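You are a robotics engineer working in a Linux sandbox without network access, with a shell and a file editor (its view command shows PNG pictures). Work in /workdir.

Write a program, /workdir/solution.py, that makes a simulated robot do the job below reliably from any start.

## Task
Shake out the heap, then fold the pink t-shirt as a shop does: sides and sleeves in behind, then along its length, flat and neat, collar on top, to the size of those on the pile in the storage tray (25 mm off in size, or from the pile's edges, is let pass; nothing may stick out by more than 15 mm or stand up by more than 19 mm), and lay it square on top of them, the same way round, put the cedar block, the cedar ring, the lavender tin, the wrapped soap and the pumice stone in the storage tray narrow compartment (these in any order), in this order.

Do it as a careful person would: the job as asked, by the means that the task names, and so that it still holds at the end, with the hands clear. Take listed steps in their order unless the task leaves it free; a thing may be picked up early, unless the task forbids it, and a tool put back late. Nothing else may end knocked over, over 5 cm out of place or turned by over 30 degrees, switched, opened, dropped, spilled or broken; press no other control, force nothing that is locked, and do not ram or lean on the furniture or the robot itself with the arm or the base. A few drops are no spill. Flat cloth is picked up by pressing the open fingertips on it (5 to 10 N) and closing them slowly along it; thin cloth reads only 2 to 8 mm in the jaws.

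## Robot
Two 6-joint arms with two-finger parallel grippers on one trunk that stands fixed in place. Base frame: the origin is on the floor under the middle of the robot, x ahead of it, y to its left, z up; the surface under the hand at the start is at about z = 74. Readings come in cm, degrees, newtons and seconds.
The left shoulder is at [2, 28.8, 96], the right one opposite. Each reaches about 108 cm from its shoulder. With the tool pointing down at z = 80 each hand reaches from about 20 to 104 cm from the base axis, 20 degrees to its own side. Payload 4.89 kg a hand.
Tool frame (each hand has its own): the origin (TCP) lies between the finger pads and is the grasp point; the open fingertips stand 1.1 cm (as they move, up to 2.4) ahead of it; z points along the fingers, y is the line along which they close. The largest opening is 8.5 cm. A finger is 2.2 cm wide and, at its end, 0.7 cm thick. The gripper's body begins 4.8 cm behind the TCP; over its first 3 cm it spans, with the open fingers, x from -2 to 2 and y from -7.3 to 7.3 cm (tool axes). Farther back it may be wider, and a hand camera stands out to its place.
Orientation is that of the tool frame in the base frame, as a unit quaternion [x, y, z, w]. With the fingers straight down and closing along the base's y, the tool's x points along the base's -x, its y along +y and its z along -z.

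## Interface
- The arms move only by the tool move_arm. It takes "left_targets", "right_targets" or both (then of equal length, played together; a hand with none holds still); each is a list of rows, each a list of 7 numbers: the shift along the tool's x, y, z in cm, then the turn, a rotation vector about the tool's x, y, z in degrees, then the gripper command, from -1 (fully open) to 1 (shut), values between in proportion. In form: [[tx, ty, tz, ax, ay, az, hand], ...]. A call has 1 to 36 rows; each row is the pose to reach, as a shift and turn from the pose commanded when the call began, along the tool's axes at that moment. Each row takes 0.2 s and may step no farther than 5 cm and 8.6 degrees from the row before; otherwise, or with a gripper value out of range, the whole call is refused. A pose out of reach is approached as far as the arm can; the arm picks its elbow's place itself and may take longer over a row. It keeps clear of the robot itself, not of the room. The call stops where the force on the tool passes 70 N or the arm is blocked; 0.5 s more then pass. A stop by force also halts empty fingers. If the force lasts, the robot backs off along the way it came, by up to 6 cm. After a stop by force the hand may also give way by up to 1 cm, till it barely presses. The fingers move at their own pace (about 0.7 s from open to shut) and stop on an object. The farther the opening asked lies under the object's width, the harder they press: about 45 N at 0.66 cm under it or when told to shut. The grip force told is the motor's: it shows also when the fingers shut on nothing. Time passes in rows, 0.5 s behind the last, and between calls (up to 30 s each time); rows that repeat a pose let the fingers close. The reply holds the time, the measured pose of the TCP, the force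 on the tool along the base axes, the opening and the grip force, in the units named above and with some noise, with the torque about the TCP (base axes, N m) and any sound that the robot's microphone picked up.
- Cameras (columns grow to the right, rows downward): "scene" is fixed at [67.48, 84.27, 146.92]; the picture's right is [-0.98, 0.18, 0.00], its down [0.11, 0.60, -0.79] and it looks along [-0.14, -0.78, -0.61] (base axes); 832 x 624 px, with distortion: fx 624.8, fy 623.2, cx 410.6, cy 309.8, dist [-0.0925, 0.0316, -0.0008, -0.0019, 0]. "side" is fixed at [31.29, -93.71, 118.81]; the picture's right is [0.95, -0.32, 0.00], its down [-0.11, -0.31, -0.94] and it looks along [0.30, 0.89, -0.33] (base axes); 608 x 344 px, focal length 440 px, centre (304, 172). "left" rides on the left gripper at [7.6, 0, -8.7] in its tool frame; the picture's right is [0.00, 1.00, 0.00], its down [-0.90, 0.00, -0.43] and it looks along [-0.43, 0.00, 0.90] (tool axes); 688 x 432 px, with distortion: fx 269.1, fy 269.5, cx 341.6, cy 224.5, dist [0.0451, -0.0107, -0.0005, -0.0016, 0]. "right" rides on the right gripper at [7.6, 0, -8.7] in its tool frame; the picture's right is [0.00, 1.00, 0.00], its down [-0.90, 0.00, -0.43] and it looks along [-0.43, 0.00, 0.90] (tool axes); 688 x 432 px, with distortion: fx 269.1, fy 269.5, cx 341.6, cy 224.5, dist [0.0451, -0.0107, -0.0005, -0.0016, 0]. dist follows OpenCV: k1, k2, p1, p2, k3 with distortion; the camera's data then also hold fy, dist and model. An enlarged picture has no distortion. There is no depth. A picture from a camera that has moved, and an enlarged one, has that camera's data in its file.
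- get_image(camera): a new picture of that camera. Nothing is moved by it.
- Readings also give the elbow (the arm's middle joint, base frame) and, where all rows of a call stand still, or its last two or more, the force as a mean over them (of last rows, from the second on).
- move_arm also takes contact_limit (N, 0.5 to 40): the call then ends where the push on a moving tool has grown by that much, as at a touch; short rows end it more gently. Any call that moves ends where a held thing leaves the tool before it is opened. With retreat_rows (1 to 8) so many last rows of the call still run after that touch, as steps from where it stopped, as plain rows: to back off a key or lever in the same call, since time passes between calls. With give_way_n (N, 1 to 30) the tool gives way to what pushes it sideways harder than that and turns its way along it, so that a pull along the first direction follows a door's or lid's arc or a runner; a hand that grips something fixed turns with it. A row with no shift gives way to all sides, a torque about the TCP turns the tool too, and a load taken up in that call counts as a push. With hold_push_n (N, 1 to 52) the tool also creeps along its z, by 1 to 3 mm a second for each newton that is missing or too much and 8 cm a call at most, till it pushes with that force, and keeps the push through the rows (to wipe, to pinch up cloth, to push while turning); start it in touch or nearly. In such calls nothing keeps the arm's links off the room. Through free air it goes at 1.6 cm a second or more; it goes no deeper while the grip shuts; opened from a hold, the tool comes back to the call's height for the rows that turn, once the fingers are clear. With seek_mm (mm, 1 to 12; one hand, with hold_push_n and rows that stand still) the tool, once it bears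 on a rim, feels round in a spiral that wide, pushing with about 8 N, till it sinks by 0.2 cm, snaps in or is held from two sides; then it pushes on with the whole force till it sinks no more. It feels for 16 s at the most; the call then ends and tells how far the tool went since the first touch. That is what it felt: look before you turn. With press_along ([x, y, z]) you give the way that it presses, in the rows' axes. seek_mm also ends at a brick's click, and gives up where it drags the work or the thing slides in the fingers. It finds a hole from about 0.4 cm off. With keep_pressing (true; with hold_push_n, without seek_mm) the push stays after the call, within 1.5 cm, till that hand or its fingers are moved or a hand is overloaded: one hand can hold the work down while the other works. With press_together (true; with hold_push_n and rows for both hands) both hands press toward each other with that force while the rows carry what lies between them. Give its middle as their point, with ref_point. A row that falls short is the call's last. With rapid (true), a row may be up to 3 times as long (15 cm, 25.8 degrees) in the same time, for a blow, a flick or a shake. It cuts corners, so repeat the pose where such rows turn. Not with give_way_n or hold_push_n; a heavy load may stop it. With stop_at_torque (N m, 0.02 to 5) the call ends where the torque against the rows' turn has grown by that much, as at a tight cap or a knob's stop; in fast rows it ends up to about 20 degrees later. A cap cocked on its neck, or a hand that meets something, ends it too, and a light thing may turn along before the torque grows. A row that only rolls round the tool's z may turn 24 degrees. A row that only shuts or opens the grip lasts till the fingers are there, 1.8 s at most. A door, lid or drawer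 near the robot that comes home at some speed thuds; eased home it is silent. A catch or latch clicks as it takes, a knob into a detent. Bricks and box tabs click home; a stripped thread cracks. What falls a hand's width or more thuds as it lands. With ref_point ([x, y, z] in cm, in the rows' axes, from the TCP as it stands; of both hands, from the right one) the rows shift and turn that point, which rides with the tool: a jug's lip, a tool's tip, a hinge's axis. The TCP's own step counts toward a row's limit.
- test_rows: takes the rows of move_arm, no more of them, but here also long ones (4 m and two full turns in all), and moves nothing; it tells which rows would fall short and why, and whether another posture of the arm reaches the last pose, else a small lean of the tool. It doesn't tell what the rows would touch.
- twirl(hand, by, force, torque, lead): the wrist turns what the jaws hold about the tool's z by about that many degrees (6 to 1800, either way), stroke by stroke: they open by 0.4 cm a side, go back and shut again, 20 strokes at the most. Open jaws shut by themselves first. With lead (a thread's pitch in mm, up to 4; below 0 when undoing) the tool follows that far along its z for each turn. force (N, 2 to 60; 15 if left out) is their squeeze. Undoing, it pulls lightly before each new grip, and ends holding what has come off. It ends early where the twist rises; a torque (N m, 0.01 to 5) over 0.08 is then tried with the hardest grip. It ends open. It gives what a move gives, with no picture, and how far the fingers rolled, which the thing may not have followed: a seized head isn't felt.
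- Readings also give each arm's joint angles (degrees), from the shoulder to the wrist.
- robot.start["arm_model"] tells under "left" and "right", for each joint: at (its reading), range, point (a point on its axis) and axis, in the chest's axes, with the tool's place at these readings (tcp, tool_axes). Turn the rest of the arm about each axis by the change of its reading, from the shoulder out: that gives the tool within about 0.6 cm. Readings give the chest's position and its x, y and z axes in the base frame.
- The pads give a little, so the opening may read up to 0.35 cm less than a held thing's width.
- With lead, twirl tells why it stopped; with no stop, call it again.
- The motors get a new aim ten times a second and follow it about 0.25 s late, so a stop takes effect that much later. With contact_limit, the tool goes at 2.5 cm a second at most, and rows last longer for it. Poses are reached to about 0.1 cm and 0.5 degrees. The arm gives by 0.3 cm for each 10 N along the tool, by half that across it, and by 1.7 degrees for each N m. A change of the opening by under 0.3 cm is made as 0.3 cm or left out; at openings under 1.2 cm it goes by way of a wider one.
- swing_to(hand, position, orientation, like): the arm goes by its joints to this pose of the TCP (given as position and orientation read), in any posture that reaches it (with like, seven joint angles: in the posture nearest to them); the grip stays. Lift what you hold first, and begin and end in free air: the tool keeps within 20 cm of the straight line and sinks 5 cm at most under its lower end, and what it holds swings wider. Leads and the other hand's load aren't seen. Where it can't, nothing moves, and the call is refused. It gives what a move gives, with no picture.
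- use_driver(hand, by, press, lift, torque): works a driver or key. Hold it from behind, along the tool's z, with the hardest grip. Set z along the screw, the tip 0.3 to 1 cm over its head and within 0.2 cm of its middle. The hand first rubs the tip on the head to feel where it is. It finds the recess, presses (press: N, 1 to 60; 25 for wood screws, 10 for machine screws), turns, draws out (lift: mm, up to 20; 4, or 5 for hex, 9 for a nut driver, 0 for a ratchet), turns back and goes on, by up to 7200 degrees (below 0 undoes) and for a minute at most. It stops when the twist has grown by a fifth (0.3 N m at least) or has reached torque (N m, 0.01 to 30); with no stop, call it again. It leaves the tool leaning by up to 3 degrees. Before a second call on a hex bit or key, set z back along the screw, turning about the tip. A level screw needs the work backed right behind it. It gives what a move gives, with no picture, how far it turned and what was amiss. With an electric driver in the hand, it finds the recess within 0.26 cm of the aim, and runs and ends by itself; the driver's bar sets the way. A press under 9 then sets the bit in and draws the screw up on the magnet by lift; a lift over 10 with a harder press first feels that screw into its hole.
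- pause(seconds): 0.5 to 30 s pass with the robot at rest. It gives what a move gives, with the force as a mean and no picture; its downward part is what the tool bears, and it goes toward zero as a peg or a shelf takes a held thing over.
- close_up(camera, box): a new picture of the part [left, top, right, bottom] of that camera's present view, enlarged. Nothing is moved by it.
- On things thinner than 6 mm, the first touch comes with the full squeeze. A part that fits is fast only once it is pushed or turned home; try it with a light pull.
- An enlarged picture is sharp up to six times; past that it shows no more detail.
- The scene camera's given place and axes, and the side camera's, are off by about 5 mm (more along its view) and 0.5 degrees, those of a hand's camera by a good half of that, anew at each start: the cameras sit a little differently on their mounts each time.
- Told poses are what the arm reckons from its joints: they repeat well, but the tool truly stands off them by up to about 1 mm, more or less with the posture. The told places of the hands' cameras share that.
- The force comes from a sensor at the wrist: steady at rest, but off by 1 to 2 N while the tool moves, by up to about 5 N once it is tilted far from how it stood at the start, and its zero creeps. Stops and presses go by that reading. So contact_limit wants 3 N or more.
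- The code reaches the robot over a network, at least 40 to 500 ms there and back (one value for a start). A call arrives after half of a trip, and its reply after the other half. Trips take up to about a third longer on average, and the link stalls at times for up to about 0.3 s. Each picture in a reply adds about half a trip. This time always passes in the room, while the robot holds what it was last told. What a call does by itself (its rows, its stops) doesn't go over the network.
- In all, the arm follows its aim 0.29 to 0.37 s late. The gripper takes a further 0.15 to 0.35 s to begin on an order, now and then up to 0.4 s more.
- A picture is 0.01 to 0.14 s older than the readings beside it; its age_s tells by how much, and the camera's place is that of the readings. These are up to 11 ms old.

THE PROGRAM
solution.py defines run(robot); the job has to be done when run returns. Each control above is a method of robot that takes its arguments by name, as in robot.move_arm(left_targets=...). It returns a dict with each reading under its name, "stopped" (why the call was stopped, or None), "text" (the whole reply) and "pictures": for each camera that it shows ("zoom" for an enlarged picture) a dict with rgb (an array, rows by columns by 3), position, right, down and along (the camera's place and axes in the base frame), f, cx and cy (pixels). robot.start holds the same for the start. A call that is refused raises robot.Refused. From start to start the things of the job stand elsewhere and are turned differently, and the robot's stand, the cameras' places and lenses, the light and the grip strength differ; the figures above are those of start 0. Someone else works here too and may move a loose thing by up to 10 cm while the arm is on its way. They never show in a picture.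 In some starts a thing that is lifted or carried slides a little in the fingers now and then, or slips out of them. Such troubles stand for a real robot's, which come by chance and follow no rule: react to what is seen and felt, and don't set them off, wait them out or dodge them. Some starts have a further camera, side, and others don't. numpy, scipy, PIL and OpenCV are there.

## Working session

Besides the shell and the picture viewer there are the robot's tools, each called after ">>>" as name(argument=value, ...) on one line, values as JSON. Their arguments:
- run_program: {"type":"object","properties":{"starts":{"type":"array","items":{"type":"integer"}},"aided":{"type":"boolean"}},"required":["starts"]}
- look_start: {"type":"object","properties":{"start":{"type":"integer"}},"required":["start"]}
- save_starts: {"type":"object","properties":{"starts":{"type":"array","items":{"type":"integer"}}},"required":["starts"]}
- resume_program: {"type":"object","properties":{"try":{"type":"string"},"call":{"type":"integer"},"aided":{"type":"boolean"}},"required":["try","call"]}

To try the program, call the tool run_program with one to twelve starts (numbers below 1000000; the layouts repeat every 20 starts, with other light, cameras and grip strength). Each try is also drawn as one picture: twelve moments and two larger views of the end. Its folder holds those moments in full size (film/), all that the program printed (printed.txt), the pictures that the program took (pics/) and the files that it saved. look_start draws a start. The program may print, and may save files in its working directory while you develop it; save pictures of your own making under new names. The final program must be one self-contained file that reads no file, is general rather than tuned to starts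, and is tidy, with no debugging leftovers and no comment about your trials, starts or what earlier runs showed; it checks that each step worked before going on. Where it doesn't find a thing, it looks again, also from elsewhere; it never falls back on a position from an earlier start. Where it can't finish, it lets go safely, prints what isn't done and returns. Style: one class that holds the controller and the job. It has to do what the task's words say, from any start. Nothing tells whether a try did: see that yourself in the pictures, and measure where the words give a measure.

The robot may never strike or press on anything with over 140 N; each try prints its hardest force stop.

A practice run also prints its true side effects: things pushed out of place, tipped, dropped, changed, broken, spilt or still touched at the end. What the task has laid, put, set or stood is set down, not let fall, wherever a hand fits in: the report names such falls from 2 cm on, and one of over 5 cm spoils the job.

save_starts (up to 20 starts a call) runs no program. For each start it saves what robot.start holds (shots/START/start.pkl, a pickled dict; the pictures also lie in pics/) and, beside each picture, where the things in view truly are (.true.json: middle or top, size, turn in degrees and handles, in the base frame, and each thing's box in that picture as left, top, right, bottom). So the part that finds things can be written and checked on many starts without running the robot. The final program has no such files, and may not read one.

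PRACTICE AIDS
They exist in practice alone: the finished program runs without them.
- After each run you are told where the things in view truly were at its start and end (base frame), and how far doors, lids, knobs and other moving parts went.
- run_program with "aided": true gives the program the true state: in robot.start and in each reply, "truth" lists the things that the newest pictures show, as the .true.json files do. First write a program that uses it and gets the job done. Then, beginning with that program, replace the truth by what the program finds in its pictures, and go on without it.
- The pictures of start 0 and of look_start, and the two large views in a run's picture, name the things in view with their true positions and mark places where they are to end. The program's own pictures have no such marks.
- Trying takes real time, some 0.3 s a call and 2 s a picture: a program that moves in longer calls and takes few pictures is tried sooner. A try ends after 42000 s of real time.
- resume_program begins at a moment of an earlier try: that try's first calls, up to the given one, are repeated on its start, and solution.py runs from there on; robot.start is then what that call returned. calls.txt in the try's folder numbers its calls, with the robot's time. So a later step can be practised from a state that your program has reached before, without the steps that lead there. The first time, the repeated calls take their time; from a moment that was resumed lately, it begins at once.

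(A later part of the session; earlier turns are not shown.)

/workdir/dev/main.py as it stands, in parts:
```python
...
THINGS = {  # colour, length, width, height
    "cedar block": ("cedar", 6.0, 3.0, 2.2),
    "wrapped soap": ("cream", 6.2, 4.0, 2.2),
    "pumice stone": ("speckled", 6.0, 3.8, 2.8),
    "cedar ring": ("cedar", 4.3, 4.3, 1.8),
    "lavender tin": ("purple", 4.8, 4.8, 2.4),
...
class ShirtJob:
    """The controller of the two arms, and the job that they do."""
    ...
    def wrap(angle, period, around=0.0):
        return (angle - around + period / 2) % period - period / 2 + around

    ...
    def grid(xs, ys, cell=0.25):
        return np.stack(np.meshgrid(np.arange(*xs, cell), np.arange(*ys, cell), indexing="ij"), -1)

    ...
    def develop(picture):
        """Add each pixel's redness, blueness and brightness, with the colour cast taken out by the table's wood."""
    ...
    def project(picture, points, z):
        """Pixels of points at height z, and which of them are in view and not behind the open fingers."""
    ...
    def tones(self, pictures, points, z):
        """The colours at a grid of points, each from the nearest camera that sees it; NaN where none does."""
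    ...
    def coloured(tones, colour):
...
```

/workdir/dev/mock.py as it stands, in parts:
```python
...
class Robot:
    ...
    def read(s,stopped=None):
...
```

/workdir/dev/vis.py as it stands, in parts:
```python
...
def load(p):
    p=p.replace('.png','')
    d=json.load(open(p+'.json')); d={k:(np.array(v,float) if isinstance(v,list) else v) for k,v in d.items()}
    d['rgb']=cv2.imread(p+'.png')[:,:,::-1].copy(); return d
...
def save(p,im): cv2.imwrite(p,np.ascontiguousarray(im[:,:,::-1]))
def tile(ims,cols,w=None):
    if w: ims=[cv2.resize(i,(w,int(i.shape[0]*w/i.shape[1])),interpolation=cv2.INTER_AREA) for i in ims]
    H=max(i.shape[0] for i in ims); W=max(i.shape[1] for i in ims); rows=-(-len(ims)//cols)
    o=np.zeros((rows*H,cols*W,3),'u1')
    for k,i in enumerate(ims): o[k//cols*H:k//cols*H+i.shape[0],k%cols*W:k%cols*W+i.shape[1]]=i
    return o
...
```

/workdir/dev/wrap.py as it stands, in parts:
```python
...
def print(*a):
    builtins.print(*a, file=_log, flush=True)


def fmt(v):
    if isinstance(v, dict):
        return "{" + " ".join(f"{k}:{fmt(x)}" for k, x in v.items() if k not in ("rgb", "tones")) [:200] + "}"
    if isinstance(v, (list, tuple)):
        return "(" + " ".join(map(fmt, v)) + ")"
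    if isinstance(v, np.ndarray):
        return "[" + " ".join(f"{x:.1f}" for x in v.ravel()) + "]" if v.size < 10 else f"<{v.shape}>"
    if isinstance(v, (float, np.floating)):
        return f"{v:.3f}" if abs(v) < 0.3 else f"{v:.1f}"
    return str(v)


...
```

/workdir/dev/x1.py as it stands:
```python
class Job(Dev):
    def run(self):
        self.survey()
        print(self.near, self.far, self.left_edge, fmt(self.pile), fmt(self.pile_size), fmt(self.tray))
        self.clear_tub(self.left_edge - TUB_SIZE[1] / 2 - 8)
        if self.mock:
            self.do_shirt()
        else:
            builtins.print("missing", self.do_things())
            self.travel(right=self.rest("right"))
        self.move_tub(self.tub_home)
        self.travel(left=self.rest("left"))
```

```bash
cd /workdir; python3 - <<'E'
s=open('dev/wrap.py').read()
s=s.replace('''    if isinstance(v, dict):
''','''    if isinstance(v, dict):
        if "rgb" in v:
            return "pic"
''').replace("if v.size < 10 else","if v.size < 10 and v.dtype.kind in 'fi' else")
open('dev/wrap.py','w').write(s)
E
cat dev/main.py dev/wrap.py dev/x1.py > solution.py; time python3 dev/mock.py 0; cut -c1-200 /tmp/mock0/log.txt | grep -v '^        T' | grep -v photo| sed -n 22,130p
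```

```text
   !! call 32 row 5: left q5=177 at [ 87.  30. 103.]
   !! call 38 row 1: left reach+2.9 at [101.  -5. 128.]
   !! call 38 row 1: left wall
   !! call 39 row 0: left reach+5.2 at [104.  -8. 125.]
   !! call 39 row 0: left wall
   !! call 40 row 0: left reach+3.5 at [104.  -8. 118.]
   !! call 40 row 0: left wall
   !! call 41 row 0: left reach+3.5 at [104.  -8. 118.]
   !! call 41 row 0: left wall
   !! call 55 row 2: left reach+0.4 at [ 43.  16. 160.]
   !! call 56 row 0: left reach+4.0 at [ 45.  19. 162.]
   !! call 62 row 2: left reach+0.4 at [ 43.  16. 160.]
   !! call 63 row 0: left reach+4.5 at [ 49.  13. 165.]
   !! call 63 row 9: left wall
   !! call 64 row 0: left reach+6.1 at [104.  -8. 129.]
   !! call 64 row 0: left wall
   !! call 65 row 0: left reach+5.2 at [104.  -8. 125.]
   !! call 65 row 0: left wall
EXC RuntimeError('the clothes tub is not found')
layout 0 clock 159 real 15
time 158.89999999999986
   1s c24.0 #20 n7   | l [53.0 38.0 116.8] e0.0 F[0.0 0.0 0.0] w8.5 g0 | r [53.0 -0.8 116.8] e0.0 F[0.0 0.0 0.0] w8.5 g0 
< view_cloth (<(352, 380)> <(352, 380, 2)> {left:pic right:pic})
> match_flat (<(352, 380)> <(352, 380, 2)>) 
< match_flat ([65.2 34.6 -101.5] (22.2 31.2 30.2))
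> match_diagonal (<(352, 380)> <(352, 380, 2)>) 
> grab_heap ([48.5 12.4]) 
   1s c25.9 #23 n5   | l [44.0 9.8 109.7] e0.0 F[0.0 0.0 0.0] w8.5 g0 | r [48.0 -26.4 116.0] e0.0 F[0.0 0.0 0.0] w8.5 g0 
   1s c27.2 #25 n3   | l [53.0 9.8 109.7] e0.0 F[0.0 0.0 0.0] w8.5 g0 | r [48.0 -26.4 116.0] e0.0 F[0.0 0.0 0.0] w8.5 g0 
> heap_top ((pic pic) [48.5 12.4]) 
< heap_top ([51.0 12.9] 76.0)
> pinch ({left:([51.0 12.9] None)} 6.0 74.5) 
   1s c29.5 #27 n8   | l [51.0 12.9 75.0] e0.0 F[0.0 0.0 0.0] w6.0 g0 
   1s c34.8 #28 n4 {hold_push_n:7}  | l [51.0 12.9 74.0] e1.0 F[0.0 0.0 0.0] w0.5 g40 
< grab_heap left
> take_lowest (left) {shake:True}
   2s c39.5 #29 n21   | l [47.0 14.6 154.0] e0.0 F[0.0 0.0 0.0] w0.5 g40 | r [48.0 -26.4 116.0] e0.0 F[0.0 0.0 0.0] w8.5 g0 
   3s c43.2 #30 n16   | l [47.0 58.5 90.0] e0.0 F[0.0 0.0 0.0] w0.5 g40 | r [47.0 16.1 110.8] e0.0 F[0.0 0.0 0.0] w8.5 g0 
> pinch ({right:([48.1 25.3] 82.7)} 6.0) 
   3s c45.5 #32 n8   | r [48.1 25.3 74.5] e0.0 F[0.0 0.0 0.0] w6.0 g0 
   4s c50.8 #33 n4 {hold_push_n:7}  | r [48.1 25.3 74.0] e0.5 F[-0.0 0.0 0.0] w0.5 g40 
< take_lowest right
> take_lowest (right) {shake:False}
   5s c55.1 #34 n19   | l [48.0 63.6 116.0] e0.0 F[0.0 0.0 0.0] w8.5 g0 | r [47.0 26.6 154.0] e0.0 F[0.0 0.0 0.0] w0.5 g40 
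   5s c58.6 #35 n15   | l [47.0 24.9 110.8] e0.0 F[0.0 0.0 0.0] w8.5 g0 | r [47.0 -17.4 90.0] e0.0 F[0.0 0.0 0.0] w0.5 g40 
> pinch ({left:([46.7 25.2] -103.0)} 6.0) 
   6s c60.9 #37 n8   | l [46.7 25.2 74.5] e0.0 F[0.0 0.0 0.0] w6.0 g0 
   6s c66.2 #38 n4 {hold_push_n:7}  | l [46.7 25.2 74.0] e0.5 F[0.0 -0.0 0.0] w0.5 g40 
< take_lowest left
> lay_diagonal () 
   7s c69.1 #39 n12   | l [34.0 48.6 126.0] e0.0 F[-0.0 -0.0 0.0] w0.5 g40 | r [34.0 -11.4 126.0] e0.0 F[0.0 0.0 -0.0] w0.5 g40 
> stretch (16) 
   7s c70.2 #40 n16 {contact_limit:3.5} contact | l [34.0 50.6 126.0] e6.0 F[-0.0 -3.7 0.0] w0.5 g40 | r [34.0 -13.4 126.0] e6.0 F[0.0 3.7 -0.0] w0.5 g40 
< stretch 63.0
   8s c76.5 #41 n29   | l [71.0 50.0 75.5] e0.0 F[0.0 -2.1 0.0] w0.5 g40 | r [71.0 -12.9 75.5] e0.0 F[-0.0 2.1 -0.0] w0.5 g40 
> release ({left:1 right:-1}) 
   9s c78.2 #42 n6   | l [71.0 50.0 89.5] e0.0 F[0.0 0.0 0.0] w4.0 g0 | r [71.0 -12.9 89.5] e0.0 F[0.0 0.0 0.0] w4.0 g0 
> view_cloth () 
   9s c79.9 #43 n6   | l [53.0 38.0 116.8] e0.0 F[0.0 0.0 0.0] w8.5 g0 | r [53.0 -0.8 116.8] e0.0 F[0.0 0.0 0.0] w8.5 g0 
< view_cloth (<(352, 380)> <(352, 380, 2)> {left:pic right:pic})
> match_flat (<(352, 380)> <(352, 380, 2)>) 
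< match_flat ([54.8 -14.4 91.0] (10.3 3.3 11.8))
> match_diagonal (<(352, 380)> <(352, 380, 2)>) 
< match_diagonal ([65.8 -15.2] [33.0 18.9])
   9s c81.8 #46 n5   | r [48.0 -26.4 116.0] e0.0 F[0.0 0.0 0.0] w8.5 g0 
> move_tub ([90.9 8.6 180.0]) 
> find_tub () 
   9s c83.7 #47 n7   | l [95.8 26.4 112.7] e0.0 F[0.0 0.0 0.0] w8.5 g0 
   9s c87.0 #49 n13   | l [79.9 32.2 89.0] e0.0 F[0.0 0.0 0.0] w4.5 g0 
   9s c88.1 #50 n3 {contact_limit:12}  | l [79.9 32.2 78.0] e0.0 F[0.0 0.0 0.0] w4.5 g0 
   9s c88.8 #51 n1   | l [79.9 32.2 78.0] e0.0 F[0.0 0.0 0.0] w0.5 g40 
   9s c92.9 #52 n18   | l [79.5 8.6 78.1] e0.0 F[0.0 0.0 0.0] w0.5 g40 
   9s c94.6 #53 n6   | l [79.5 8.6 92.1] e0.0 F[0.0 0.0 0.0] w4.5 g0 
> find_tub () 
   9s c97.7 #54 n13   | l [98.2 0.1 116.4] e0.0 F[0.0 0.0 0.0] w8.5 g0 
   10s c99.2 #56 n4   | l [105.9 -8.6 133.1] e0.0 F[0.0 0.0 0.0] w8.5 g0 
   10s c100.5 #58 n3   | l [106.1 -8.5 117.3] e0.0 F[0.0 0.0 0.0] w8.5 g0 
folding the shirt: the clothes tub is not found
> let_go () 
   10s c101.4 #60 n1   | l [106.1 -8.5 117.3] e0.0 F[0.0 0.0 0.0] w8.5 g0 | r [48.0 -26.4 116.0] e0.0 F[0.0 0.0 0.0] w8.5 g0 
> release ({left:1 right:-1} 8.5) 
   10s c103.3 #61 n7   | l [101.3 -7.2 127.1] e0.0 F[0.0 0.0 0.0] w8.5 g0 | r [48.0 -26.4 130.0] e0.0 F[0.0 0.0 0.0] w8.5 g0 
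> view_cloth () 
   10s c105.8 #62 n10   | l [53.0 38.0 116.8] e0.0 F[0.0 0.0 0.0] w8.5 g0 | r [53.0 -0.8 116.8] e0.0 F[0.0 0.0 0.0] w8.5 g0 
< view_cloth (<(352, 380)> <(352, 380, 2)> {left:pic right:pic})
> match_flat (<(352, 380)> <(352, 380, 2)>) 
< match_flat ([54.9 -14.4 91.0] (10.3 3.3 11.8))
> match_diagonal (<(352, 380)> <(352, 380, 2)>) 
< match_diagonal ([65.8 -15.2] [33.0 18.4])
> lay_flat ([65.8 -15.2] [33.0 18.4] 21.0) 
> pinch ({left:([33.0 18.4] -45.7) right:([65.8 -15.2] 134.3)} 5.0) 
   10s c108.7 #65 n10   | l [33.0 18.4 74.5] e0.0 F[0.0 0.0 0.0] w5.0 g0 | r [65.8 -15.2 74.5] e0.0 F[0.0 0.0 0.0] w5.0 g0 
   10s c114.0 #66 n4 {hold_push_n:7}  | l [33.0 18.4 74.0] e0.5 F[2.4 -2.4 -0.0] w0.5 g40 | r [65.8 -15.2 74.0] e0.5 F[-2.4 2.4 0.0] w0.5 g40 
   11s c117.7 #67 n16   | l [77.5 35.4 142.0] e0.0 F[-0.1 -3.7 -0.0] w0.5 g40 | r [77.0 -11.4 142.0] e0.0 F[0.1 3.7 0.0] w0.5 g40 
> stretch (8) 
   11s c118.2 #68 n8 {contact_limit:3.5} contact | l [77.5 35.9 142.0] e3.5 F[-0.1 -5.2 -0.0] w0.5 g40 | r [77.0 -11.9 142.0] e3.5 F[0.1 5.2 0.0] w0.5 g40 
< stretch 46.9
   12s c124.1 #69 n27   | l [27.5 35.4 75.5] e0.0 F[-0.1 -3.8 0.0] w0.5 g40 | r [27.0 -11.4 75.5] e0.0 F[0.1 3.8 -0.0] w0.5 g40 
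> release ({left:1 right:-1}) 
   12s c126.0 #70 n7   | l [28.8 35.9 89.3] e0.0 F[0.0 0.0 0.0] w4.0 g0 | r [27.0 -11.4 89.5] e0.0 F[0.0 0.0 0.0] w4.0 g0 
> view_cloth () 
   12s c127.7 #71 n6   | l [53.0 38.0 116.8] e0.0 F[0.0 0.0 0.0] w8.5 g0 | r [53.0 -0.8 116.8] e0.0 F[0.0 0.0 0.0] w8.5 g0 
< view_cloth (<(352, 380)> <(352, 380, 2)> {left:pic right:pic})
> match_flat (<(352, 380)> <(352, 380, 2)>) 
< match_flat ([44.6 -18.8 71.0] (7.9 1.4 4.8))
> match_diagonal (<(352, 380)> <(352, 380, 2)>) 
> grab_heap ([50.8 13.5]) 
   13s c129.6 #74 n5   | l [46.2 10.9 109.7] e0.0 F[0.0 0.0 0.0] w8.5 g0 | r [48.0 -26.4 116.0] e0.0 F[0.0 0.0 0.0] w8.5 g0 
   13s c130.9 #76 n3   | l [55.2 10.9 109.7] e0.0 F[0.0 0.0 0.0] w8.5 g0 | r [48.0 -26.4 116.0] e0.0 F[0.0 0.0 0.0] w8.5 g0 
> heap_top ((pic pic) [50.8 13.5]) 
< heap_top ([56.3 3.3] 92.5)
   14s c132.8 #78 n6   | l [56.3 3.3 88.0] e0.0 F[0.0 0.0 0.0] w0.0 g40 
< grab_heap left
> take_lowest (left) {shake:True}
   14s c137.1 #79 n19   | l [47.0 14.5 154.0] e0.0 F[0.0 0.0 0.0] w0.0 g40 | r [48.0 -26.4 116.0] e0.0 F[0.0 0.0 0.0] w8.5 g0 
folding the shirt: what the hand held has slipped out of its fingers
> let_go () 
   14s c137.8 #80 n1   | l [47.0 14.5 154.0] e0.0 F[0.0 0.0 0.0] w0.0 g40 | r [48.0 -26.4 116.0] e0.0 F[0.0 0.0 0.0] w8.5 g0 
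> release ({left:1 right:-1} 8.5) 
   14s c139.5 #81 n6   | l [44.4 15.4 167.2] e0.0 F[0.0 0.0 0.0] w8.5 g0 | r [48.0 -26.4 130.0] e0.0 F[0.0 0.0 0.0] w8.5 g0 
> view_cloth () 
   14s c141.6 #82 n8   | l [53.0 38.0 116.8] e0.0 F[0.0 0.0 0.0] w8.5 g0 | r [53.0 -0.8 116.8] e0.0 F[0.0 0.0 0.0] w8.5 g0 
< view_cloth (<(352, 380)> <(352, 380, 2)> {left:pic right:pic})
> match_flat (<(352, 380)> <(352, 380, 2)>) 
< match_flat ([44.6 -18.8 71.0] (7.9 1.4 4.8))
> match_diagonal (<(352, 380)> <(352, 380, 2)>) 
> grab_heap ([50.8 13.5]) 
   14s c143.5 #85 n5   | l [46.2 10.9 109.7] e0.0 F[0.0 0.0 0.0] w8.5 g0 | r [48.0 -26.4 116.0] e0.0 F[0.0 0.0 0.0] w8.5 g0 
   14s c144.8 #87 n3   | l [55.2 10.9 109.7] e0.0 F[0.0 0.0 0.0] w8.5 g0 | r [48.0 -26.4 116.0] e0.0 F[0.0 0.0 0.0] w8.5 g0 
> heap_top ((pic pic) [50.8 13.5]) 
real	0m15.503s
user	0m15.490s
sys	0m0.228s
```

>>> run_program(starts=[0,1,2,9,16,19], aided=true)

```text
start 0: the program ran to its end; ended at 294 s after 199 calls; force stops 0; side effects: none; picture: runs/007_start0/film.png
truly, at the start (base frame, cm): pink t-shirt middle [47.7, 7.8, 78.4], its own corners (two of the hem, then the upper outer ends) [[38.3, 7.0, 74.3], [48.7, 9.6, 74.2], [39.6, -4.8, 75.2], [40.8, 13.7, 74.1]], the middle of its top edge [58.6, 4.6, 74.4], 12% lying open; cedar block middle [74.1, -26.0, 75.9], turned -86.0 degrees; storage tray narrow compartment top [48.5, -23.5, 74.5], turned -93.0 degrees; cedar ring middle [80.9, -41.0, 75.7], turned -94.0 degrees; lavender tin middle [80.9, -31.0, 76.0], turned -94.0 degrees; wrapped soap middle [74.1, -36.0, 75.9], turned -86.0 degrees; pumice stone middle [74.1, -46.0, 76.2], turned -86.0 degrees; folded pink t-shirt middle [47.3, -44.8, 77.4], turned -92.0 degrees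; folded pink t-shirt middle [48.2, -44.9, 75.4], turned -94.0 degrees; storage tray middle [47.6, -40.5, 75.5], turned -93.0 degrees; small board middle [77.5, -36.0, 74.4], turned -90.0 degrees; clothes tub middle [58.3, 32.8, 78.5], turned -94.0 degrees; blue scarf middle [66.9, -72.9, 76.7], its own corners [[73.5, -65.9, 74.4], [57.9, -66.7, 74.4], [58.3, -77.6, 74.4], [76.6, -80.4, 74.6]], 28% lying open; shallow tub middle [66.5, -73.1, 76.5], turned -90.0 degrees
truly, at the end (base frame, cm): pink t-shirt middle [47.7, 7.8, 78.4], its own corners (two of the hem, then the upper outer ends) [[38.3, 7.0, 74.3], [48.7, 9.6, 74.2], [39.6, -4.8, 75.2], [40.8, 13.7, 74.1]], the middle of its top edge [58.6, 4.6, 74.4], 12% lying open; cedar block middle [34.0, -22.9, 75.6], turned -4.0 degrees; storage tray narrow compartment top [48.5, -23.5, 74.5], turned -93.0 degrees; cedar ring middle [57.6, -24.2, 75.4], turned -94.0 degrees; lavender tin middle [64.3, -24.6, 75.7], turned -94.0 degrees; wrapped soap middle [42.3, -23.4, 75.6], turned -4.0 degrees; pumice stone middle [74.1, -46.0, 76.2], turned -86.0 degrees; folded pink t-shirt middle [47.3, -44.8, 77.4], turned -92.0 degrees
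missing ['wrapped soap', 'pumice stone']
layout 0 clock 294 real 786

start 1: the program ran to its end; ended at 222 s after 119 calls; force stops 0; side effects: none; picture: runs/007_start1/film.png
truly, at the start (base frame, cm): pink t-shirt middle [42.7, 12.7, 78.4], its own corners (two of the hem, then the upper outer ends) [[33.3, 12.0, 74.3], [43.7, 14.6, 74.2], [34.6, 0.2, 75.2], [35.8, 18.7, 74.1]], the middle of its top edge [53.6, 9.6, 74.4], 12% lying open; cedar block middle [77.1, -23.0, 75.9], turned -94.0 degrees; storage tray narrow compartment top [45.6, -16.1, 74.5], turned -96.0 degrees; cedar ring middle [81.8, -38.7, 75.7], turned -102.0 degrees; lavender tin middle [83.1, -28.8, 76.0], turned -102.0 degrees; wrapped soap middle [75.7, -32.9, 75.9], turned -94.0 degrees; pumice stone middle [74.4, -42.8, 76.2], turned -94.0 degrees; folded pink t-shirt middle [43.2, -37.3, 77.4], turned -96.0 degrees; folded pink t-shirt middle [43.9, -37.8, 75.4], turned -97.0 degrees; storage tray middle [43.7, -33.0, 75.5], turned -96.0 degrees; small board middle [79.1, -33.3, 74.4], turned -98.0 degrees; clothes tub middle [61.7, 39.1, 78.5], turned -112.0 degrees
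truly, at the end (base frame, cm): pink t-shirt middle [42.7, 12.7, 78.4], its own corners (two of the hem, then the upper outer ends) [[33.3, 12.0, 74.3], [43.7, 14.6, 74.2], [34.6, 0.2, 75.2], [35.8, 18.7, 74.1]], the middle of its top edge [53.6, 9.6, 74.4], 12% lying open; cedar block middle [31.6, -15.1, 75.6], turned -7.0 degrees; storage tray narrow compartment top [45.8, -16.1, 74.5], turned -97.0 degrees; cedar ring middle [55.1, -17.3, 75.4], turned -98.0 degrees; lavender tin middle [61.6, -18.3, 75.7], turned -104.0 degrees; wrapped soap middle [39.7, -16.0, 75.6], turned -7.0 degrees; pumice stone middle [47.9, -16.9, 75.9], turned -2.0 degrees; clothes tub middle [86.0, 37.9, 78.5], turned 0.0 degrees; folded pink t-shirt middle [43.2, -37.3, 77.4], turned -96.0 degrees
missing []
EXC RuntimeError('the clothes tub could not be moved')
layout 1 clock 222 real 587

start 2: the program ran to its end; ended at 235 s after 146 calls; force stops 0; side effects: none; picture: runs/007_start2/film.png
truly, at the start (base frame, cm): pink t-shirt middle [54.3, -1.8, 78.4], its own corners (two of the hem, then the upper outer ends) [[63.7, -1.0, 74.3], [53.3, -3.6, 74.2], [62.4, 10.8, 75.2], [61.2, -7.7, 74.1]], the middle of its top edge [43.4, 1.4, 74.4], 12% lying open; cedar block middle [80.0, -32.5, 75.9], turned -71.0 degrees; storage tray narrow compartment top [52.7, -29.9, 74.5], turned -90.0 degrees; cedar ring middle [90.5, -45.2, 75.7], turned -79.0 degrees; lavender tin middle [87.9, -35.6, 76.0], turned -79.0 degrees; wrapped soap middle [82.6, -42.2, 75.9], turned -71.0 degrees; pumice stone middle [85.2, -51.8, 76.2], turned -71.0 degrees; folded pink t-shirt middle [52.8, -51.2, 77.4], turned -89.0 degrees; storage tray middle [52.9, -46.9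, 75.5], turned -90.0 degrees; folded pink t-shirt middle [53.6, -50.9, 75.4], turned -90.0 degrees; small board middle [85.9, -41.3, 74.4], turned -75.0 degrees
truly, at the end (base frame, cm): pink t-shirt middle [54.3, -1.8, 78.4], its own corners (two of the hem, then the upper outer ends) [[63.7, -1.0, 74.3], [53.3, -3.6, 74.2], [62.4, 10.8, 75.2], [61.2, -7.7, 74.1]], the middle of its top edge [43.4, 1.4, 74.4], 12% lying open; cedar block middle [38.2, -30.6, 75.6], turned 0.0 degrees; storage tray narrow compartment top [52.7, -29.9, 74.5], turned -90.0 degrees; cedar ring middle [61.8, -30.1, 75.4], turned -81.0 degrees; lavender tin middle [68.4, -30.1, 75.7], turned -78.0 degrees; wrapped soap middle [46.4, -30.7, 75.6], turned 1.0 degrees; pumice stone middle [54.5, -30.5, 75.9], turned 0.0 degrees
missing ['pumice stone']
layout 2 clock 235 real 637

start 9: the program ran to its end; ended at 40 s after 23 calls; force stops 0; side effects: none; picture: runs/007_start9/film.png
truly, at the start (base frame, cm): pink t-shirt middle [54.3, 8.2, 78.4], its own corners (two of the hem, then the upper outer ends) [[63.7, 9.0, 74.3], [53.3, 6.4, 74.2], [62.4, 20.8, 75.2], [61.2, 2.3, 74.1]], the middle of its top edge [43.4, 11.4, 74.4], 12% lying open; cedar block middle [79.1, -21.0, 75.9], turned -86.0 degrees; storage tray narrow compartment top [52.7, -17.5, 74.5], turned -88.0 degrees; cedar ring middle [85.9, -36.0, 75.7], turned -94.0 degrees; lavender tin middle [85.9, -26.0, 76.0], turned -94.0 degrees; wrapped soap middle [79.1, -31.0, 75.9], turned -86.0 degrees; pumice stone middle [79.1, -41.0, 76.2], turned -86.0 degrees; folded pink t-shirt middle [53.2, -38.8, 77.4], turned -88.0 degrees; folded pink t-shirt middle [53.9, -38.4, 75.4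], turned -89.0 degrees; storage tray middle [53.2, -34.5, 75.5], turned -88.0 degrees; small board middle [82.5, -31.0, 74.4], turned -90.0 degrees
truly, at the end (base frame, cm): pink t-shirt middle [54.3, 8.2, 78.4], its own corners (two of the hem, then the upper outer ends) [[63.7, 9.0, 74.3], [53.3, 6.4, 74.2], [62.4, 20.8, 75.2], [61.2, 2.3, 74.1]], the middle of its top edge [43.4, 11.4, 74.4], 12% lying open; cedar block middle [79.1, -21.0, 75.9], turned -86.0 degrees; storage tray narrow compartment top [52.7, -17.5, 74.5], turned -88.0 degrees; cedar ring middle [85.9, -36.0, 75.7], turned -94.0 degrees; lavender tin middle [85.9, -26.0, 76.0], turned -94.0 degrees; wrapped soap middle [79.1, -31.0, 75.9], turned -86.0 degrees; pumice stone middle [79.1, -41.0, 76.2], turned -86.0 degrees; clothes tub middle [95.9, 37.0, 78.5], turned 0.0 degrees; folded pink t-shirt middle [53.2, -38.8, 77.4], turned -88.0 degrees
EXC RuntimeError('the clothes tub is not found')
layout 9 clock 39 real 108

start 16: the program ran to its end; ended at 283 s after 165 calls; force stops 0; side effects: none; picture: runs/007_start16/film.png
truly, at the start (base frame, cm): pink t-shirt middle [47.7, 17.8, 78.4], its own corners (two of the hem, then the upper outer ends) [[38.3, 17.0, 74.3], [48.7, 19.6, 74.2], [39.6, 5.2, 75.2], [40.8, 23.7, 74.1]], the middle of its top edge [58.6, 14.6, 74.4], 12% lying open; cedar block middle [74.1, -16.0, 75.9], turned -86.0 degrees; storage tray narrow compartment top [47.0, -14.1, 74.5], turned -88.0 degrees; cedar ring middle [80.9, -31.0, 75.7], turned -94.0 degrees; lavender tin middle [80.9, -21.0, 76.0], turned -94.0 degrees; wrapped soap middle [74.1, -26.0, 75.9], turned -86.0 degrees; pumice stone middle [74.1, -36.0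, 76.2], turned -86.0 degrees; folded pink t-shirt middle [47.8, -35.4, 77.4], turned -87.0 degrees; folded pink t-shirt middle [48.5, -34.9, 75.4], turned -88.0 degrees; storage tray middle [47.7, -31.1, 75.5], turned -88.0 degrees; small board middle [77.5, -26.0, 74.4], turned -90.0 degrees; clothes tub middle [65.6, 46.8, 78.5], turned -84.0 degrees; blue scarf middle [66.9, -62.9, 76.7], its own corners [[73.5, -55.9, 74.4], [57.9, -56.7, 74.4], [58.3, -67.6, 74.4], [76.6, -70.4, 74.6]], 28% lying open; shallow tub middle [66.5, -63.1, 76.5], turned -90.0 degrees
truly, at the end (base frame, cm): pink t-shirt middle [47.7, 17.8, 78.4], its own corners (two of the hem, then the upper outer ends) [[38.3, 17.0, 74.3], [48.7, 19.6, 74.2], [39.6, 5.2, 75.2], [40.8, 23.7, 74.1]], the middle of its top edge [58.6, 14.6, 74.4], 12% lying open; cedar block middle [31.9, -14.2, 75.6], turned 2.0 degrees; storage tray narrow compartment top [47.0, -14.1, 74.5], turned -88.0 degrees; cedar ring middle [55.5, -13.9, 75.4], turned -93.0 degrees; lavender tin middle [62.2, -13.6, 75.7], turned -95.0 degrees; wrapped soap middle [40.1, -14.1, 75.6], turned 3.0 degrees; pumice stone middle [74.1, -36.0, 76.2], turned -86.0 degrees; folded pink t-shirt middle [47.8, -35.4, 77.4], turned -87.0 degrees
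missing ['pumice stone']
layout 16 clock 283 real 733

start 19: the program ran to its end; ended at 309 s after 218 calls; force stops 0; side effects: none; picture: runs/007_start19/film.png
truly, at the start (base frame, cm): pink t-shirt middle [49.3, -6.8, 78.4], its own corners (two of the hem, then the upper outer ends) [[58.7, -6.0, 74.3], [48.3, -8.6, 74.2], [57.4, 5.8, 75.2], [56.2, -12.7, 74.1]], the middle of its top edge [38.4, -3.6, 74.4], 12% lying open; cedar block middle [74.1, -36.0, 75.9], turned -86.0 degrees; storage tray narrow compartment top [46.3, -30.5, 74.5], turned -89.0 degrees; cedar ring middle [80.9, -51.0, 75.7], turned -94.0 degrees; lavender tin middle [80.9, -41.0, 76.0], turned -94.0 degrees; wrapped soap middle [74.1, -46.0, 75.9], turned -86.0 degrees; pumice stone middle [74.1, -56.0, 76.2], turned -86.0 degrees; folded pink t-shirt middle [46.7, -51.8, 77.4], turned -88.0 degrees; storage tray middle [46.7, -47.5, 75.5], turned -89.0 degrees; folded pink t-shirt middle [47.4, -51.4, 75.4], turned -89.0 degrees; clothes tub middle [61.8, 23.3, 78.5], turned -100.0 degrees; small board middle [77.5, -46.0, 74.4], turned -90.0 degrees
truly, at the end (base frame, cm): pink t-shirt middle [49.3, -6.7, 78.4], its own corners (two of the hem, then the upper outer ends) [[58.7, -6.0, 74.3], [48.3, -8.6, 74.2], [57.4, 5.8, 75.2], [56.2, -12.7, 74.1]], the middle of its top edge [38.4, -3.6, 74.4], 12% lying open; cedar block middle [31.8, -31.3, 75.6], turned 1.0 degrees; storage tray narrow compartment top [46.3, -30.5, 74.5], turned -89.0 degrees; cedar ring middle [55.4, -30.5, 75.4], turned -93.0 degrees; lavender tin middle [62.1, -30.1, 75.7], turned -94.0 degrees; wrapped soap middle [74.1, -46.0, 75.9], turned -86.0 degrees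; pumice stone middle [74.1, -56.0, 76.2], turned -86.0 degrees; folded pink t-shirt middle [46.7, -51.8, 77.4], turned -88.0 degrees
missing ['wrapped soap', 'pumice stone']
layout 19 clock 309 real 836
```

```bash
cd /workdir; grep -v '^        T' runs/007_start0/log.txt | cut -c1-170 | sed -n 1,75p; for i in 0 1 2 9 16 19; do echo == $i; grep -E "^(putting|moving)" runs/007_start$i/log.txt | sort | uniq -c; grep -E 'contact|force|left the' runs/007_start$i/log.txt | grep -v 'limit:[0-9]*}  |' | cut -c1-170 | head -3; done
```

```text
> survey () 
   5s c2.2 #1 n7   | l [55.0 52.0 130.0] e0.0 F[-0.4 -1.2 0.0] w8.52 g0 | r [55.0 -42.0 130.0] e0.0 F[0.2 -0.4 0.0] w8.52 g0 
   photo #2 left
   photo #3 right
   13s c4.1 #4 n4   | l [55.0 32.0 130.0] e0.1 F[-0.7 0.5 -1.1] w8.52 g0 | r [55.0 -56.0 130.0] e0.1 F[0.6 0.3 0.2] w8.52 g0 
   photo #5 left
   photo #6 right
> find_tray () 
   22s c6.3 #7 n4   | r [46.9 -37.6 117.6] e0.1 F[0.1 -1.0 0.5] w8.52 g0 
   photo #8 right
> measure_fold ([46.9 -45.2 -2.9] <(24342, 2)>) 
< measure_fold ([46.9 -45.2 -2.8] [36.3 27.9])
24.0 103.0 55.0 [46.9 -45.2 -2.8] [36.3 27.9] [47.5 -40.8 -3.9]
> find_tub () 
   28s c8.2 #9 n4   | l [58.5 27.2 111.8] e0.1 F[0.0 0.0 -0.5] w8.52 g0 
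   photo #10 left
> move_tub ([90.9 32.5 180.0]) 
> find_tub () 
   32s c9.5 #11 n2   | l [58.6 27.2 111.7] e0.0 F[-0.7 -0.1 -0.5] w8.52 g0 
   photo #12 left
   39s c11.9 #13 n7   | l [59.2 44.2 89.0] e0.1 F[0.1 -0.7 0.2] w4.49 g0 
   50s c17.1 #14 n3 {contact_limit:12}  | l [59.2 44.4 77.9] e0.1 F[-0.5 0.3 -0.3] w4.49 g0 
   56s c18.9 #15 n1   | l [59.3 44.4 77.9] e0.0 F[-1.0 -0.1 0.0] w0.29 g41 
   89s c24.5 #16 n24   | l [79.5 32.5 78.1] e0.0 F[-0.5 0.2 -2.4] w0.29 g40 
   96s c27.2 #17 n6   | l [79.6 32.5 92.2] e0.1 F[0.2 -0.7 -1.2] w4.49 g0 
> find_tub () 
   100s c29.4 #18 n13   | l [87.3 29.6 102.3] e13.3 F[-0.7 0.1 0.2] w6.88 g0 
   photo #19 left
> find_tray () 
   104s c30.9 #20 n2   | r [46.9 -37.5 117.7] e0.1 F[1.0 -1.3 0.3] w8.52 g0 
   photo #21 right
> measure_fold ([46.9 -45.2 -2.8] <(24314, 2)>) 
< measure_fold ([46.9 -45.2 -2.8] [36.3 27.9])
> stow (cedar block -14.8) 
   110s c33.2 #22 n6   | r [77.9 -33.5 99.5] e0.2 F[1.0 -0.8 0.6] w8.52 g0 
   photo #23 right
> spot_thing (cedar block pic [78.0 -39.0] 24 1.4) 
< spot_thing ([74.2 -26.3 93.6] 74.8)
   116s c35.1 #24 n4   | r [74.2 -18.8 85.8] e0.1 F[0.4 -1.7 0.0] w8.52 g0 
   photo #25 right
> spot_thing (cedar block pic [74.2 -26.3] 8 0.8) 
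< spot_thing ([74.1 -26.3 93.6] 74.8)
> carry_thing (cedar block [74.1 -26.3 93.6] 74.8 -14.8) 
   123s c37.5 #26 n7   | r [74.1 -26.4 79.8] e0.0 F[0.0 0.0 0.7] w8.0 g0 
   129s c40.5 #27 n11 {contact_limit:8}  | r [74.1 -26.4 74.7] e0.1 F[0.4 -0.6 1.0] w8.0 g0 
   137s c42.4 #28 n3   | r [74.1 -26.3 74.7] e0.0 F[-0.1 -0.6 1.5] w6.01 g22 
   156s c49.2 #29 n30   | r [34.1 -22.7 79.5] e0.1 F[0.4 -0.8 0.9] w6.01 g21 
   168s c53.6 #30 n17 {contact_limit:5} stopped in row 17 (right hand): the force on the tool changed by as much as was asked; the commanded pose now lies on the row's li
   174s c56.2 #31 n7   | r [34.1 -22.8 82.4] e0.0 F[-0.2 -0.3 0.4] w6.72 g0 
   177s c57.6 #32 n3   | r [34.0 -15.2 87.8] e0.1 F[0.1 -0.6 0.0] w8.52 g0 
   photo #33 right
> spot_thing (cedar block pic [34.0 -22.8] 8 1.2) 
< spot_thing ([34.0 -23.2 -4.8] 74.0)
< stow True
> stow (wrapped soap -6.6) 
   183s c60.1 #34 n8   | r [78.1 -33.4 99.6] e0.1 F[1.1 -1.3 0.9] w8.52 g0 
   photo #35 right
> spot_thing (wrapped soap pic [78.0 -39.0] 24 1.4) 
< spot_thing ([74.0 -36.2 93.9] 74.8)
   187s c61.8 #36 n3   | r [74.1 -28.6 85.8] e0.1 F[0.4 -1.0 0.4] w8.52 g0 
   photo #37 right
> spot_thing (wrapped soap pic [74.0 -36.2] 8 0.8) 
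< spot_thing ([74.1 -36.3 93.7] 74.8)
> carry_thing (wrapped soap [74.1 -36.3 93.7] 74.8 -6.6) 
   195s c64.9 #38 n7   | r [74.1 -36.2 79.7] e0.1 F[0.0 -0.9 1.2] w8.2 g0 
   200s c67.6 #39 n10 {contact_limit:8}  | r [74.1 -36.3 74.7] e0.0 F[0.7 -0.7 1.4] w8.2 g0 
   207s c69.6 #40 n3   | r [74.1 -36.3 74.7] e0.0 F[0.7 -1.0 1.6] w6.2 g22 
   223s c76.0 #41 n28   | r [42.2 -23.3 79.5] e0.2 F[0.0 -1.0 0.0] w6.2 g21 
   235s c80.5 #42 n17 {contact_limit:5} stopped in row 17 (right hand): the force on the tool changed by as much as was asked; the commanded pose now lies on the row's li
   241s c83.1 #43 n7   | r [42.1 -23.4 82.4] e0.1 F[0.8 -1.4 0.3] w6.92 g0 
   245s c84.4 #44 n3   | r [42.2 -15.8 87.9] e0.1 F[0.8 -1.2 0.5] w8.52 g0 
   photo #45 right
> spot_thing (wrapped soap pic [42.2 -23.4] 8 1.2) 
   249s c86.8 #46 n7   | r [78.1 -33.4 99.7] e0.1 F[0.1 -1.2 0.4] w8.52 g0 
   photo #47 right
== 0
      5 putting the pumice stone away: the pumice stone is not found
      4 putting the wrapped soap away: the wrapped soap is not found
   168s c53.6 #30 n17 {contact_limit:5} stopped in row 17 (right hand): the force on the tool changed by as much as was asked; the commanded pose now lies on the row's li
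   235s c80.5 #42 n17 {contact_limit:5} stopped in row 17 (right hand): the force on the tool changed by as much as was asked; the commanded pose now lies on the row's li
== 1
      4 moving the tub: what the hand held has slipped out of its fingers
      1 putting the wrapped soap away: the arm was stopped (stopped in row 10 (right hand): the held thing left the tool; the commanded pose is now the measured one)
   162s c55.8 #30 n17 {contact_limit:5} stopped in row 17 (right hand): the force on the tool changed by as much as was asked; the commanded pose now lies on the row's li
   210s c75.1 #41 n28  stopped in row 10 (right hand): the held thing left the tool; the commanded pose is now the measured one | r [74.9 -26.7 79.4] e37.0 F[-0.2 -0.2 1.
putting the wrapped soap away: the arm was stopped (stopped in row 10 (right hand): the held thing left the tool; the commanded pose is now the measured one)
== 2
      4 putting the pumice stone away: the pumice stone is not found
   153s c52.6 #30 n16 {contact_limit:5} stopped in row 16 (right hand): the force on the tool changed by as much as was asked; the commanded pose now lies on the row's li
   219s c77.6 #42 n16 {contact_limit:5} stopped in row 16 (right hand): the force on the tool changed by as much as was asked; the commanded pose now lies on the row's li
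== 9
== 16
      5 putting the pumice stone away: the pumice stone is not found
   164s c59.2 #30 n17 {contact_limit:5} stopped in row 17 (right hand): the force on the tool changed by as much as was asked; the commanded pose now lies on the row's li
   241s c88.8 #42 n17 {contact_limit:5} stopped in row 17 (right hand): the force on the tool changed by as much as was asked; the commanded pose now lies on the row's li
== 19
      5 putting the pumice stone away: the pumice stone is not found
      5 putting the wrapped soap away: the wrapped soap is not found
   692s c252.7 #192 n16 {contact_limit:5} stopped in row 16 (right hand): the force on the tool changed by as much as was asked; the commanded pose now lies on the row's 
   759s c278.6 #204 n16 {contact_limit:5} stopped in row 16 (right hand): the force on the tool changed by as much as was asked; the commanded pose now lies on the row's 
```

```bash
cd /workdir; grep -v '^        T' runs/007_start1/log.txt | cut -c1-170 | tail -62 | head -48; grep -v '^        T' runs/007_start9/log.txt | cut -c1-170 | sed -n 10,32p
```

```text
   432s c162.3 #84 n10 {contact_limit:8}  | r [83.6 -28.6 75.0] e0.1 F[-0.6 -0.2 0.8] w6.84 g0 
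   437s c164.3 #85 n3   | r [83.6 -28.6 75.0] e0.0 F[-0.1 -0.1 0.8] w4.71 g19 
   449s c167.9 #86 n14   | r [61.5 -18.0 79.7] e0.0 F[0.3 -0.3 0.3] w4.71 g19 
   459s c171.9 #87 n16 {contact_limit:5}  | r [61.5 -18.0 74.7] e0.1 F[0.2 -0.7 4.2] w4.71 g19 
   468s c174.5 #88 n7   | r [61.5 -17.9 82.5] e0.2 F[0.2 -0.1 -0.6] w5.52 g0 
   471s c175.9 #89 n3   | r [61.5 -10.4 87.8] e0.1 F[-0.5 -0.4 0.2] w8.52 g0 
   photo #90 right
> spot_thing (lavender tin pic [61.5 -18.0] 8 1.2) 
< spot_thing ([62.2 -18.3 0.0] 74.0)
< stow True
   477s c178.0 #91 n6   | r [47.9 -19.9 115.9] e0.2 F[-0.2 0.0 0.0] w8.52 g0 
> move_tub ([61.6 39.6 68.5]) 
> find_tub () 
   479s c179.2 #92 n2   | l [87.5 32.7 111.8] e0.0 F[-0.5 0.7 -0.5] w8.52 g0 
   photo #93 left
   485s c181.4 #94 n13   | l [81.7 35.3 101.6] e14.8 F[-0.5 1.1 -0.4] w6.51 g0 
   489s c183.0 #95 n12 {contact_limit:12}  | l [81.6 35.2 101.4] e24.7 F[-0.4 0.9 -0.1] w4.53 g0 
   494s c185.5 #96 n1   | l [81.6 35.2 101.4] e0.0 F[-0.6 0.8 -0.2] w0.0 g27 
   497s c186.5 #97 n24   | l [81.6 35.1 101.3] e22.5 F[0.1 0.2 0.4] w0.0 g27 
moving the tub: what the hand held has slipped out of its fingers
   502s c189.1 #98 n6   | l [81.6 35.1 115.3] e0.0 F[-0.6 0.6 0.0] w4.53 g0 
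> find_tub () 
   507s c191.2 #99 n7   | l [87.2 32.8 111.8] e0.0 F[-0.2 1.3 0.0] w8.52 g0 
   photo #100 left
   514s c193.4 #101 n13   | l [81.5 35.3 101.6] e14.7 F[-0.6 0.5 0.0] w6.57 g0 
   517s c195.1 #102 n12 {contact_limit:12}  | l [81.5 35.2 101.4] e24.7 F[-0.6 0.2 0.1] w4.47 g0 
   520s c196.5 #103 n1   | l [81.5 35.2 101.4] e0.0 F[-0.9 0.2 0.2] w0.0 g24 
   524s c197.4 #104 n24   | l [81.4 35.1 101.4] e22.5 F[-0.9 0.1 0.2] w0.0 g24 
moving the tub: what the hand held has slipped out of its fingers
   530s c200.0 #105 n6   | l [81.4 35.1 115.3] e0.1 F[-0.4 0.1 0.0] w4.47 g0 
> find_tub () 
   535s c202.2 #106 n7   | l [87.2 32.8 111.7] e0.0 F[0.1 0.9 0.5] w8.52 g0 
   photo #107 left
   542s c204.4 #108 n13   | l [81.4 35.2 101.5] e14.6 F[-0.3 0.9 1.2] w6.48 g0 
   546s c206.1 #109 n12 {contact_limit:12}  | l [81.4 35.1 101.4] e24.6 F[-1.0 0.5 0.6] w4.47 g0 
   549s c207.6 #110 n1   | l [81.4 35.1 101.4] e0.0 F[-0.5 0.4 0.4] w0.0 g22 
   553s c208.6 #111 n24   | l [81.4 35.0 101.3] e22.4 F[-0.5 1.0 0.2] w0.0 g22 
moving the tub: what the hand held has slipped out of its fingers
   560s c211.2 #112 n6   | l [81.4 35.0 115.3] e0.0 F[-0.6 0.3 -0.3] w4.47 g0 
> find_tub () 
   564s c213.4 #113 n7   | l [87.1 32.7 111.7] e0.1 F[0.0 0.9 -0.2] w8.52 g0 
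   photo #114 left
   570s c215.6 #115 n13   | l [81.5 35.2 101.5] e14.7 F[-0.2 0.4 0.1] w6.48 g0 
   574s c217.2 #116 n12 {contact_limit:12}  | l [81.5 35.1 101.3] e24.5 F[-0.3 1.1 -0.1] w4.47 g0 
   577s c218.8 #117 n1   | l [81.5 35.1 101.3] e0.0 F[-0.1 1.1 -0.3] w0.0 g26 
   581s c219.8 #118 n24   | l [81.5 35.0 101.3] e22.4 F[-0.4 0.8 -0.4] w0.0 g26 
moving the tub: what the hand held has slipped out of its fingers
   587s c222.4 #119 n6   | l [81.5 35.0 115.2] e0.1 F[0.2 0.7 -0.1] w4.53 g0 
   photo #8 right
> measure_fold ([53.0 -38.5 2.0] <(24132, 2)>) 
< measure_fold ([53.1 -38.8 2.6] [36.3 27.7])
28.5 108.0 59.5 [53.1 -38.8 2.6] [36.3 27.7] [53.3 -34.7 1.2]
> find_tub () 
   33s c10.9 #9 n6   | l [82.4 41.3 111.7] e0.1 F[-0.2 0.2 0.6] w8.52 g0 
   photo #10 left
> move_tub ([95.9 37.0 180.0]) 
> find_tub () 
   40s c12.8 #11 n2   | l [83.1 41.2 111.7] e0.0 F[-0.2 0.0 0.9] w8.52 g0 
   photo #12 left
   46s c15.6 #13 n7   | l [83.7 58.1 89.0] e0.1 F[1.2 0.1 0.7] w4.51 g0 
   56s c21.0 #14 n3 {contact_limit:12}  | l [83.8 58.2 77.9] e0.1 F[0.0 -0.4 1.8] w4.51 g0 
   61s c22.9 #15 n1   | l [83.8 58.2 77.9] e0.0 F[-0.3 0.1 2.0] w0.29 g24 
   81s c28.6 #16 n24   | l [84.4 37.0 78.1] e0.1 F[0.8 0.8 -1.0] w0.29 g24 
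   89s c31.4 #17 n6   | l [84.4 37.0 92.2] e0.0 F[-0.1 0.8 0.6] w4.49 g0 
> find_tub () 
   96s c35.0 #18 n13   | l [102.4 31.2 113.6] e0.2 F[-1.5 2.2 -0.2] w8.52 g0 
   photo #19 left
   101s c37.0 #20 n3   | l [106.8 30.9 124.1] e0.1 F[-3.2 2.6 0.3] w8.52 g0 
   photo #21 left
   106s c39.2 #22 n4   | l [103.6 31.1 107.2] e0.1 F[-1.4 2.3 0.7] w8.52 g0 
   photo #23 left
```

```bash
cd /workdir; cat > dev/r7.py <<'E'
import sys,re,glob; sys.path.insert(0,'/workdir/dev')
from vis import *
def spots(d):
    L=open(d+'/log.txt').read().split('\n'); n=None
    for k,l in enumerate(L):
        m=re.match(r'   photo #(\d+) (\w+)',l)
        if m: n=(int(m[1]),m[2])
        m=re.match(r'> spot_thing \((.*) pic \[(.*) (.*)\] (\S+) (\S+)\)',l)
        if m: yield n,m[1],np.array([float(m[2]),float(m[3])]),float(m[4]),float(m[5]),L[k+1] if L[k+1].startswith('< spot') else None
E
ls runs/007_start0/pics | head -20; cat > /tmp/t4.py <<'E'
import sys; sys.path.insert(0,'dev')
from r7 import *
from main import *
class Rb: start={}
j=ShirtJob(Rb); ims=[]
for i in (0,1,2,16,19):
    d=f'runs/007_start{i}'; seen=set()
    for n,name,c,reach,slack,res in spots(d):
        key=(name,reach,slack,c[0]<70)
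        if name[0] in 'wp' and reach==8 and key not in seen:
            seen.add(key); pic=j.develop(load(f'{d}/pics/{n[0]:03}_right')); g=j.grid((-7,7),(-7,7),.1)+c; z=74.8+THINGS[name][3]
            u,v,s=j.project(pic,g,z); im=cv2.remap(pic['rgb'],u,v,cv2.INTER_LINEAR); t=j.tones([pic],g,z); m=j.coloured(t,THINGS[name][0])
            cv2.drawContours(im,cv2.findContours(m.astype('u1'),1,1)[0],-1,(0,255,0) if res else (255,0,0),1); ims.append(cv2.resize(im[::-1,::-1],(240,240)))
            print(i,n,name,np.nanmedian(t[60:80,60:80],(0,1)).round(2),np.nanmedian(t[110:115,60:80],(0,1)).round(2),np.nanmedian(t[60:80,40:44],(0,1)).round(2))
save('dev/o.png',tile(ims,6))
E
python3 /tmp/t4.py
```

```text
000_left.json
000_left.png
000_right.json
000_right.png
000_scene.json
000_scene.png
000_side.json
000_side.png
002_left.json
002_left.png
003_right.json
003_right.png
005_left.json
005_left.png
006_right.json
006_right.png
009_right.json
009_right.png
011_left.json
011_left.pngTraceback (most recent call last):
  File "/tmp/t4.py", line 11, in <module>
    seen.add(key); pic=j.develop(load(f'{d}/pics/{n[0]:03}_right')); g=j.grid((-7,7),(-7,7),.1)+c; z=74.8+THINGS[name][3]
                                 ~~~~^^^^^^^^^^^^^^^^^^^^^^^^^^^^^
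  File "/workdir/dev/vis.py", line 4, in load
    d=json.load(open(p+'.json')); d={k:(np.array(v,float) if isinstance(v,list) else v) for k,v in d.items()}
                ~~~~^^^^^^^^^^^
FileNotFoundError: [Errno 2] No such file or directory: 'runs/007_start0/pics/037_right.json'
```

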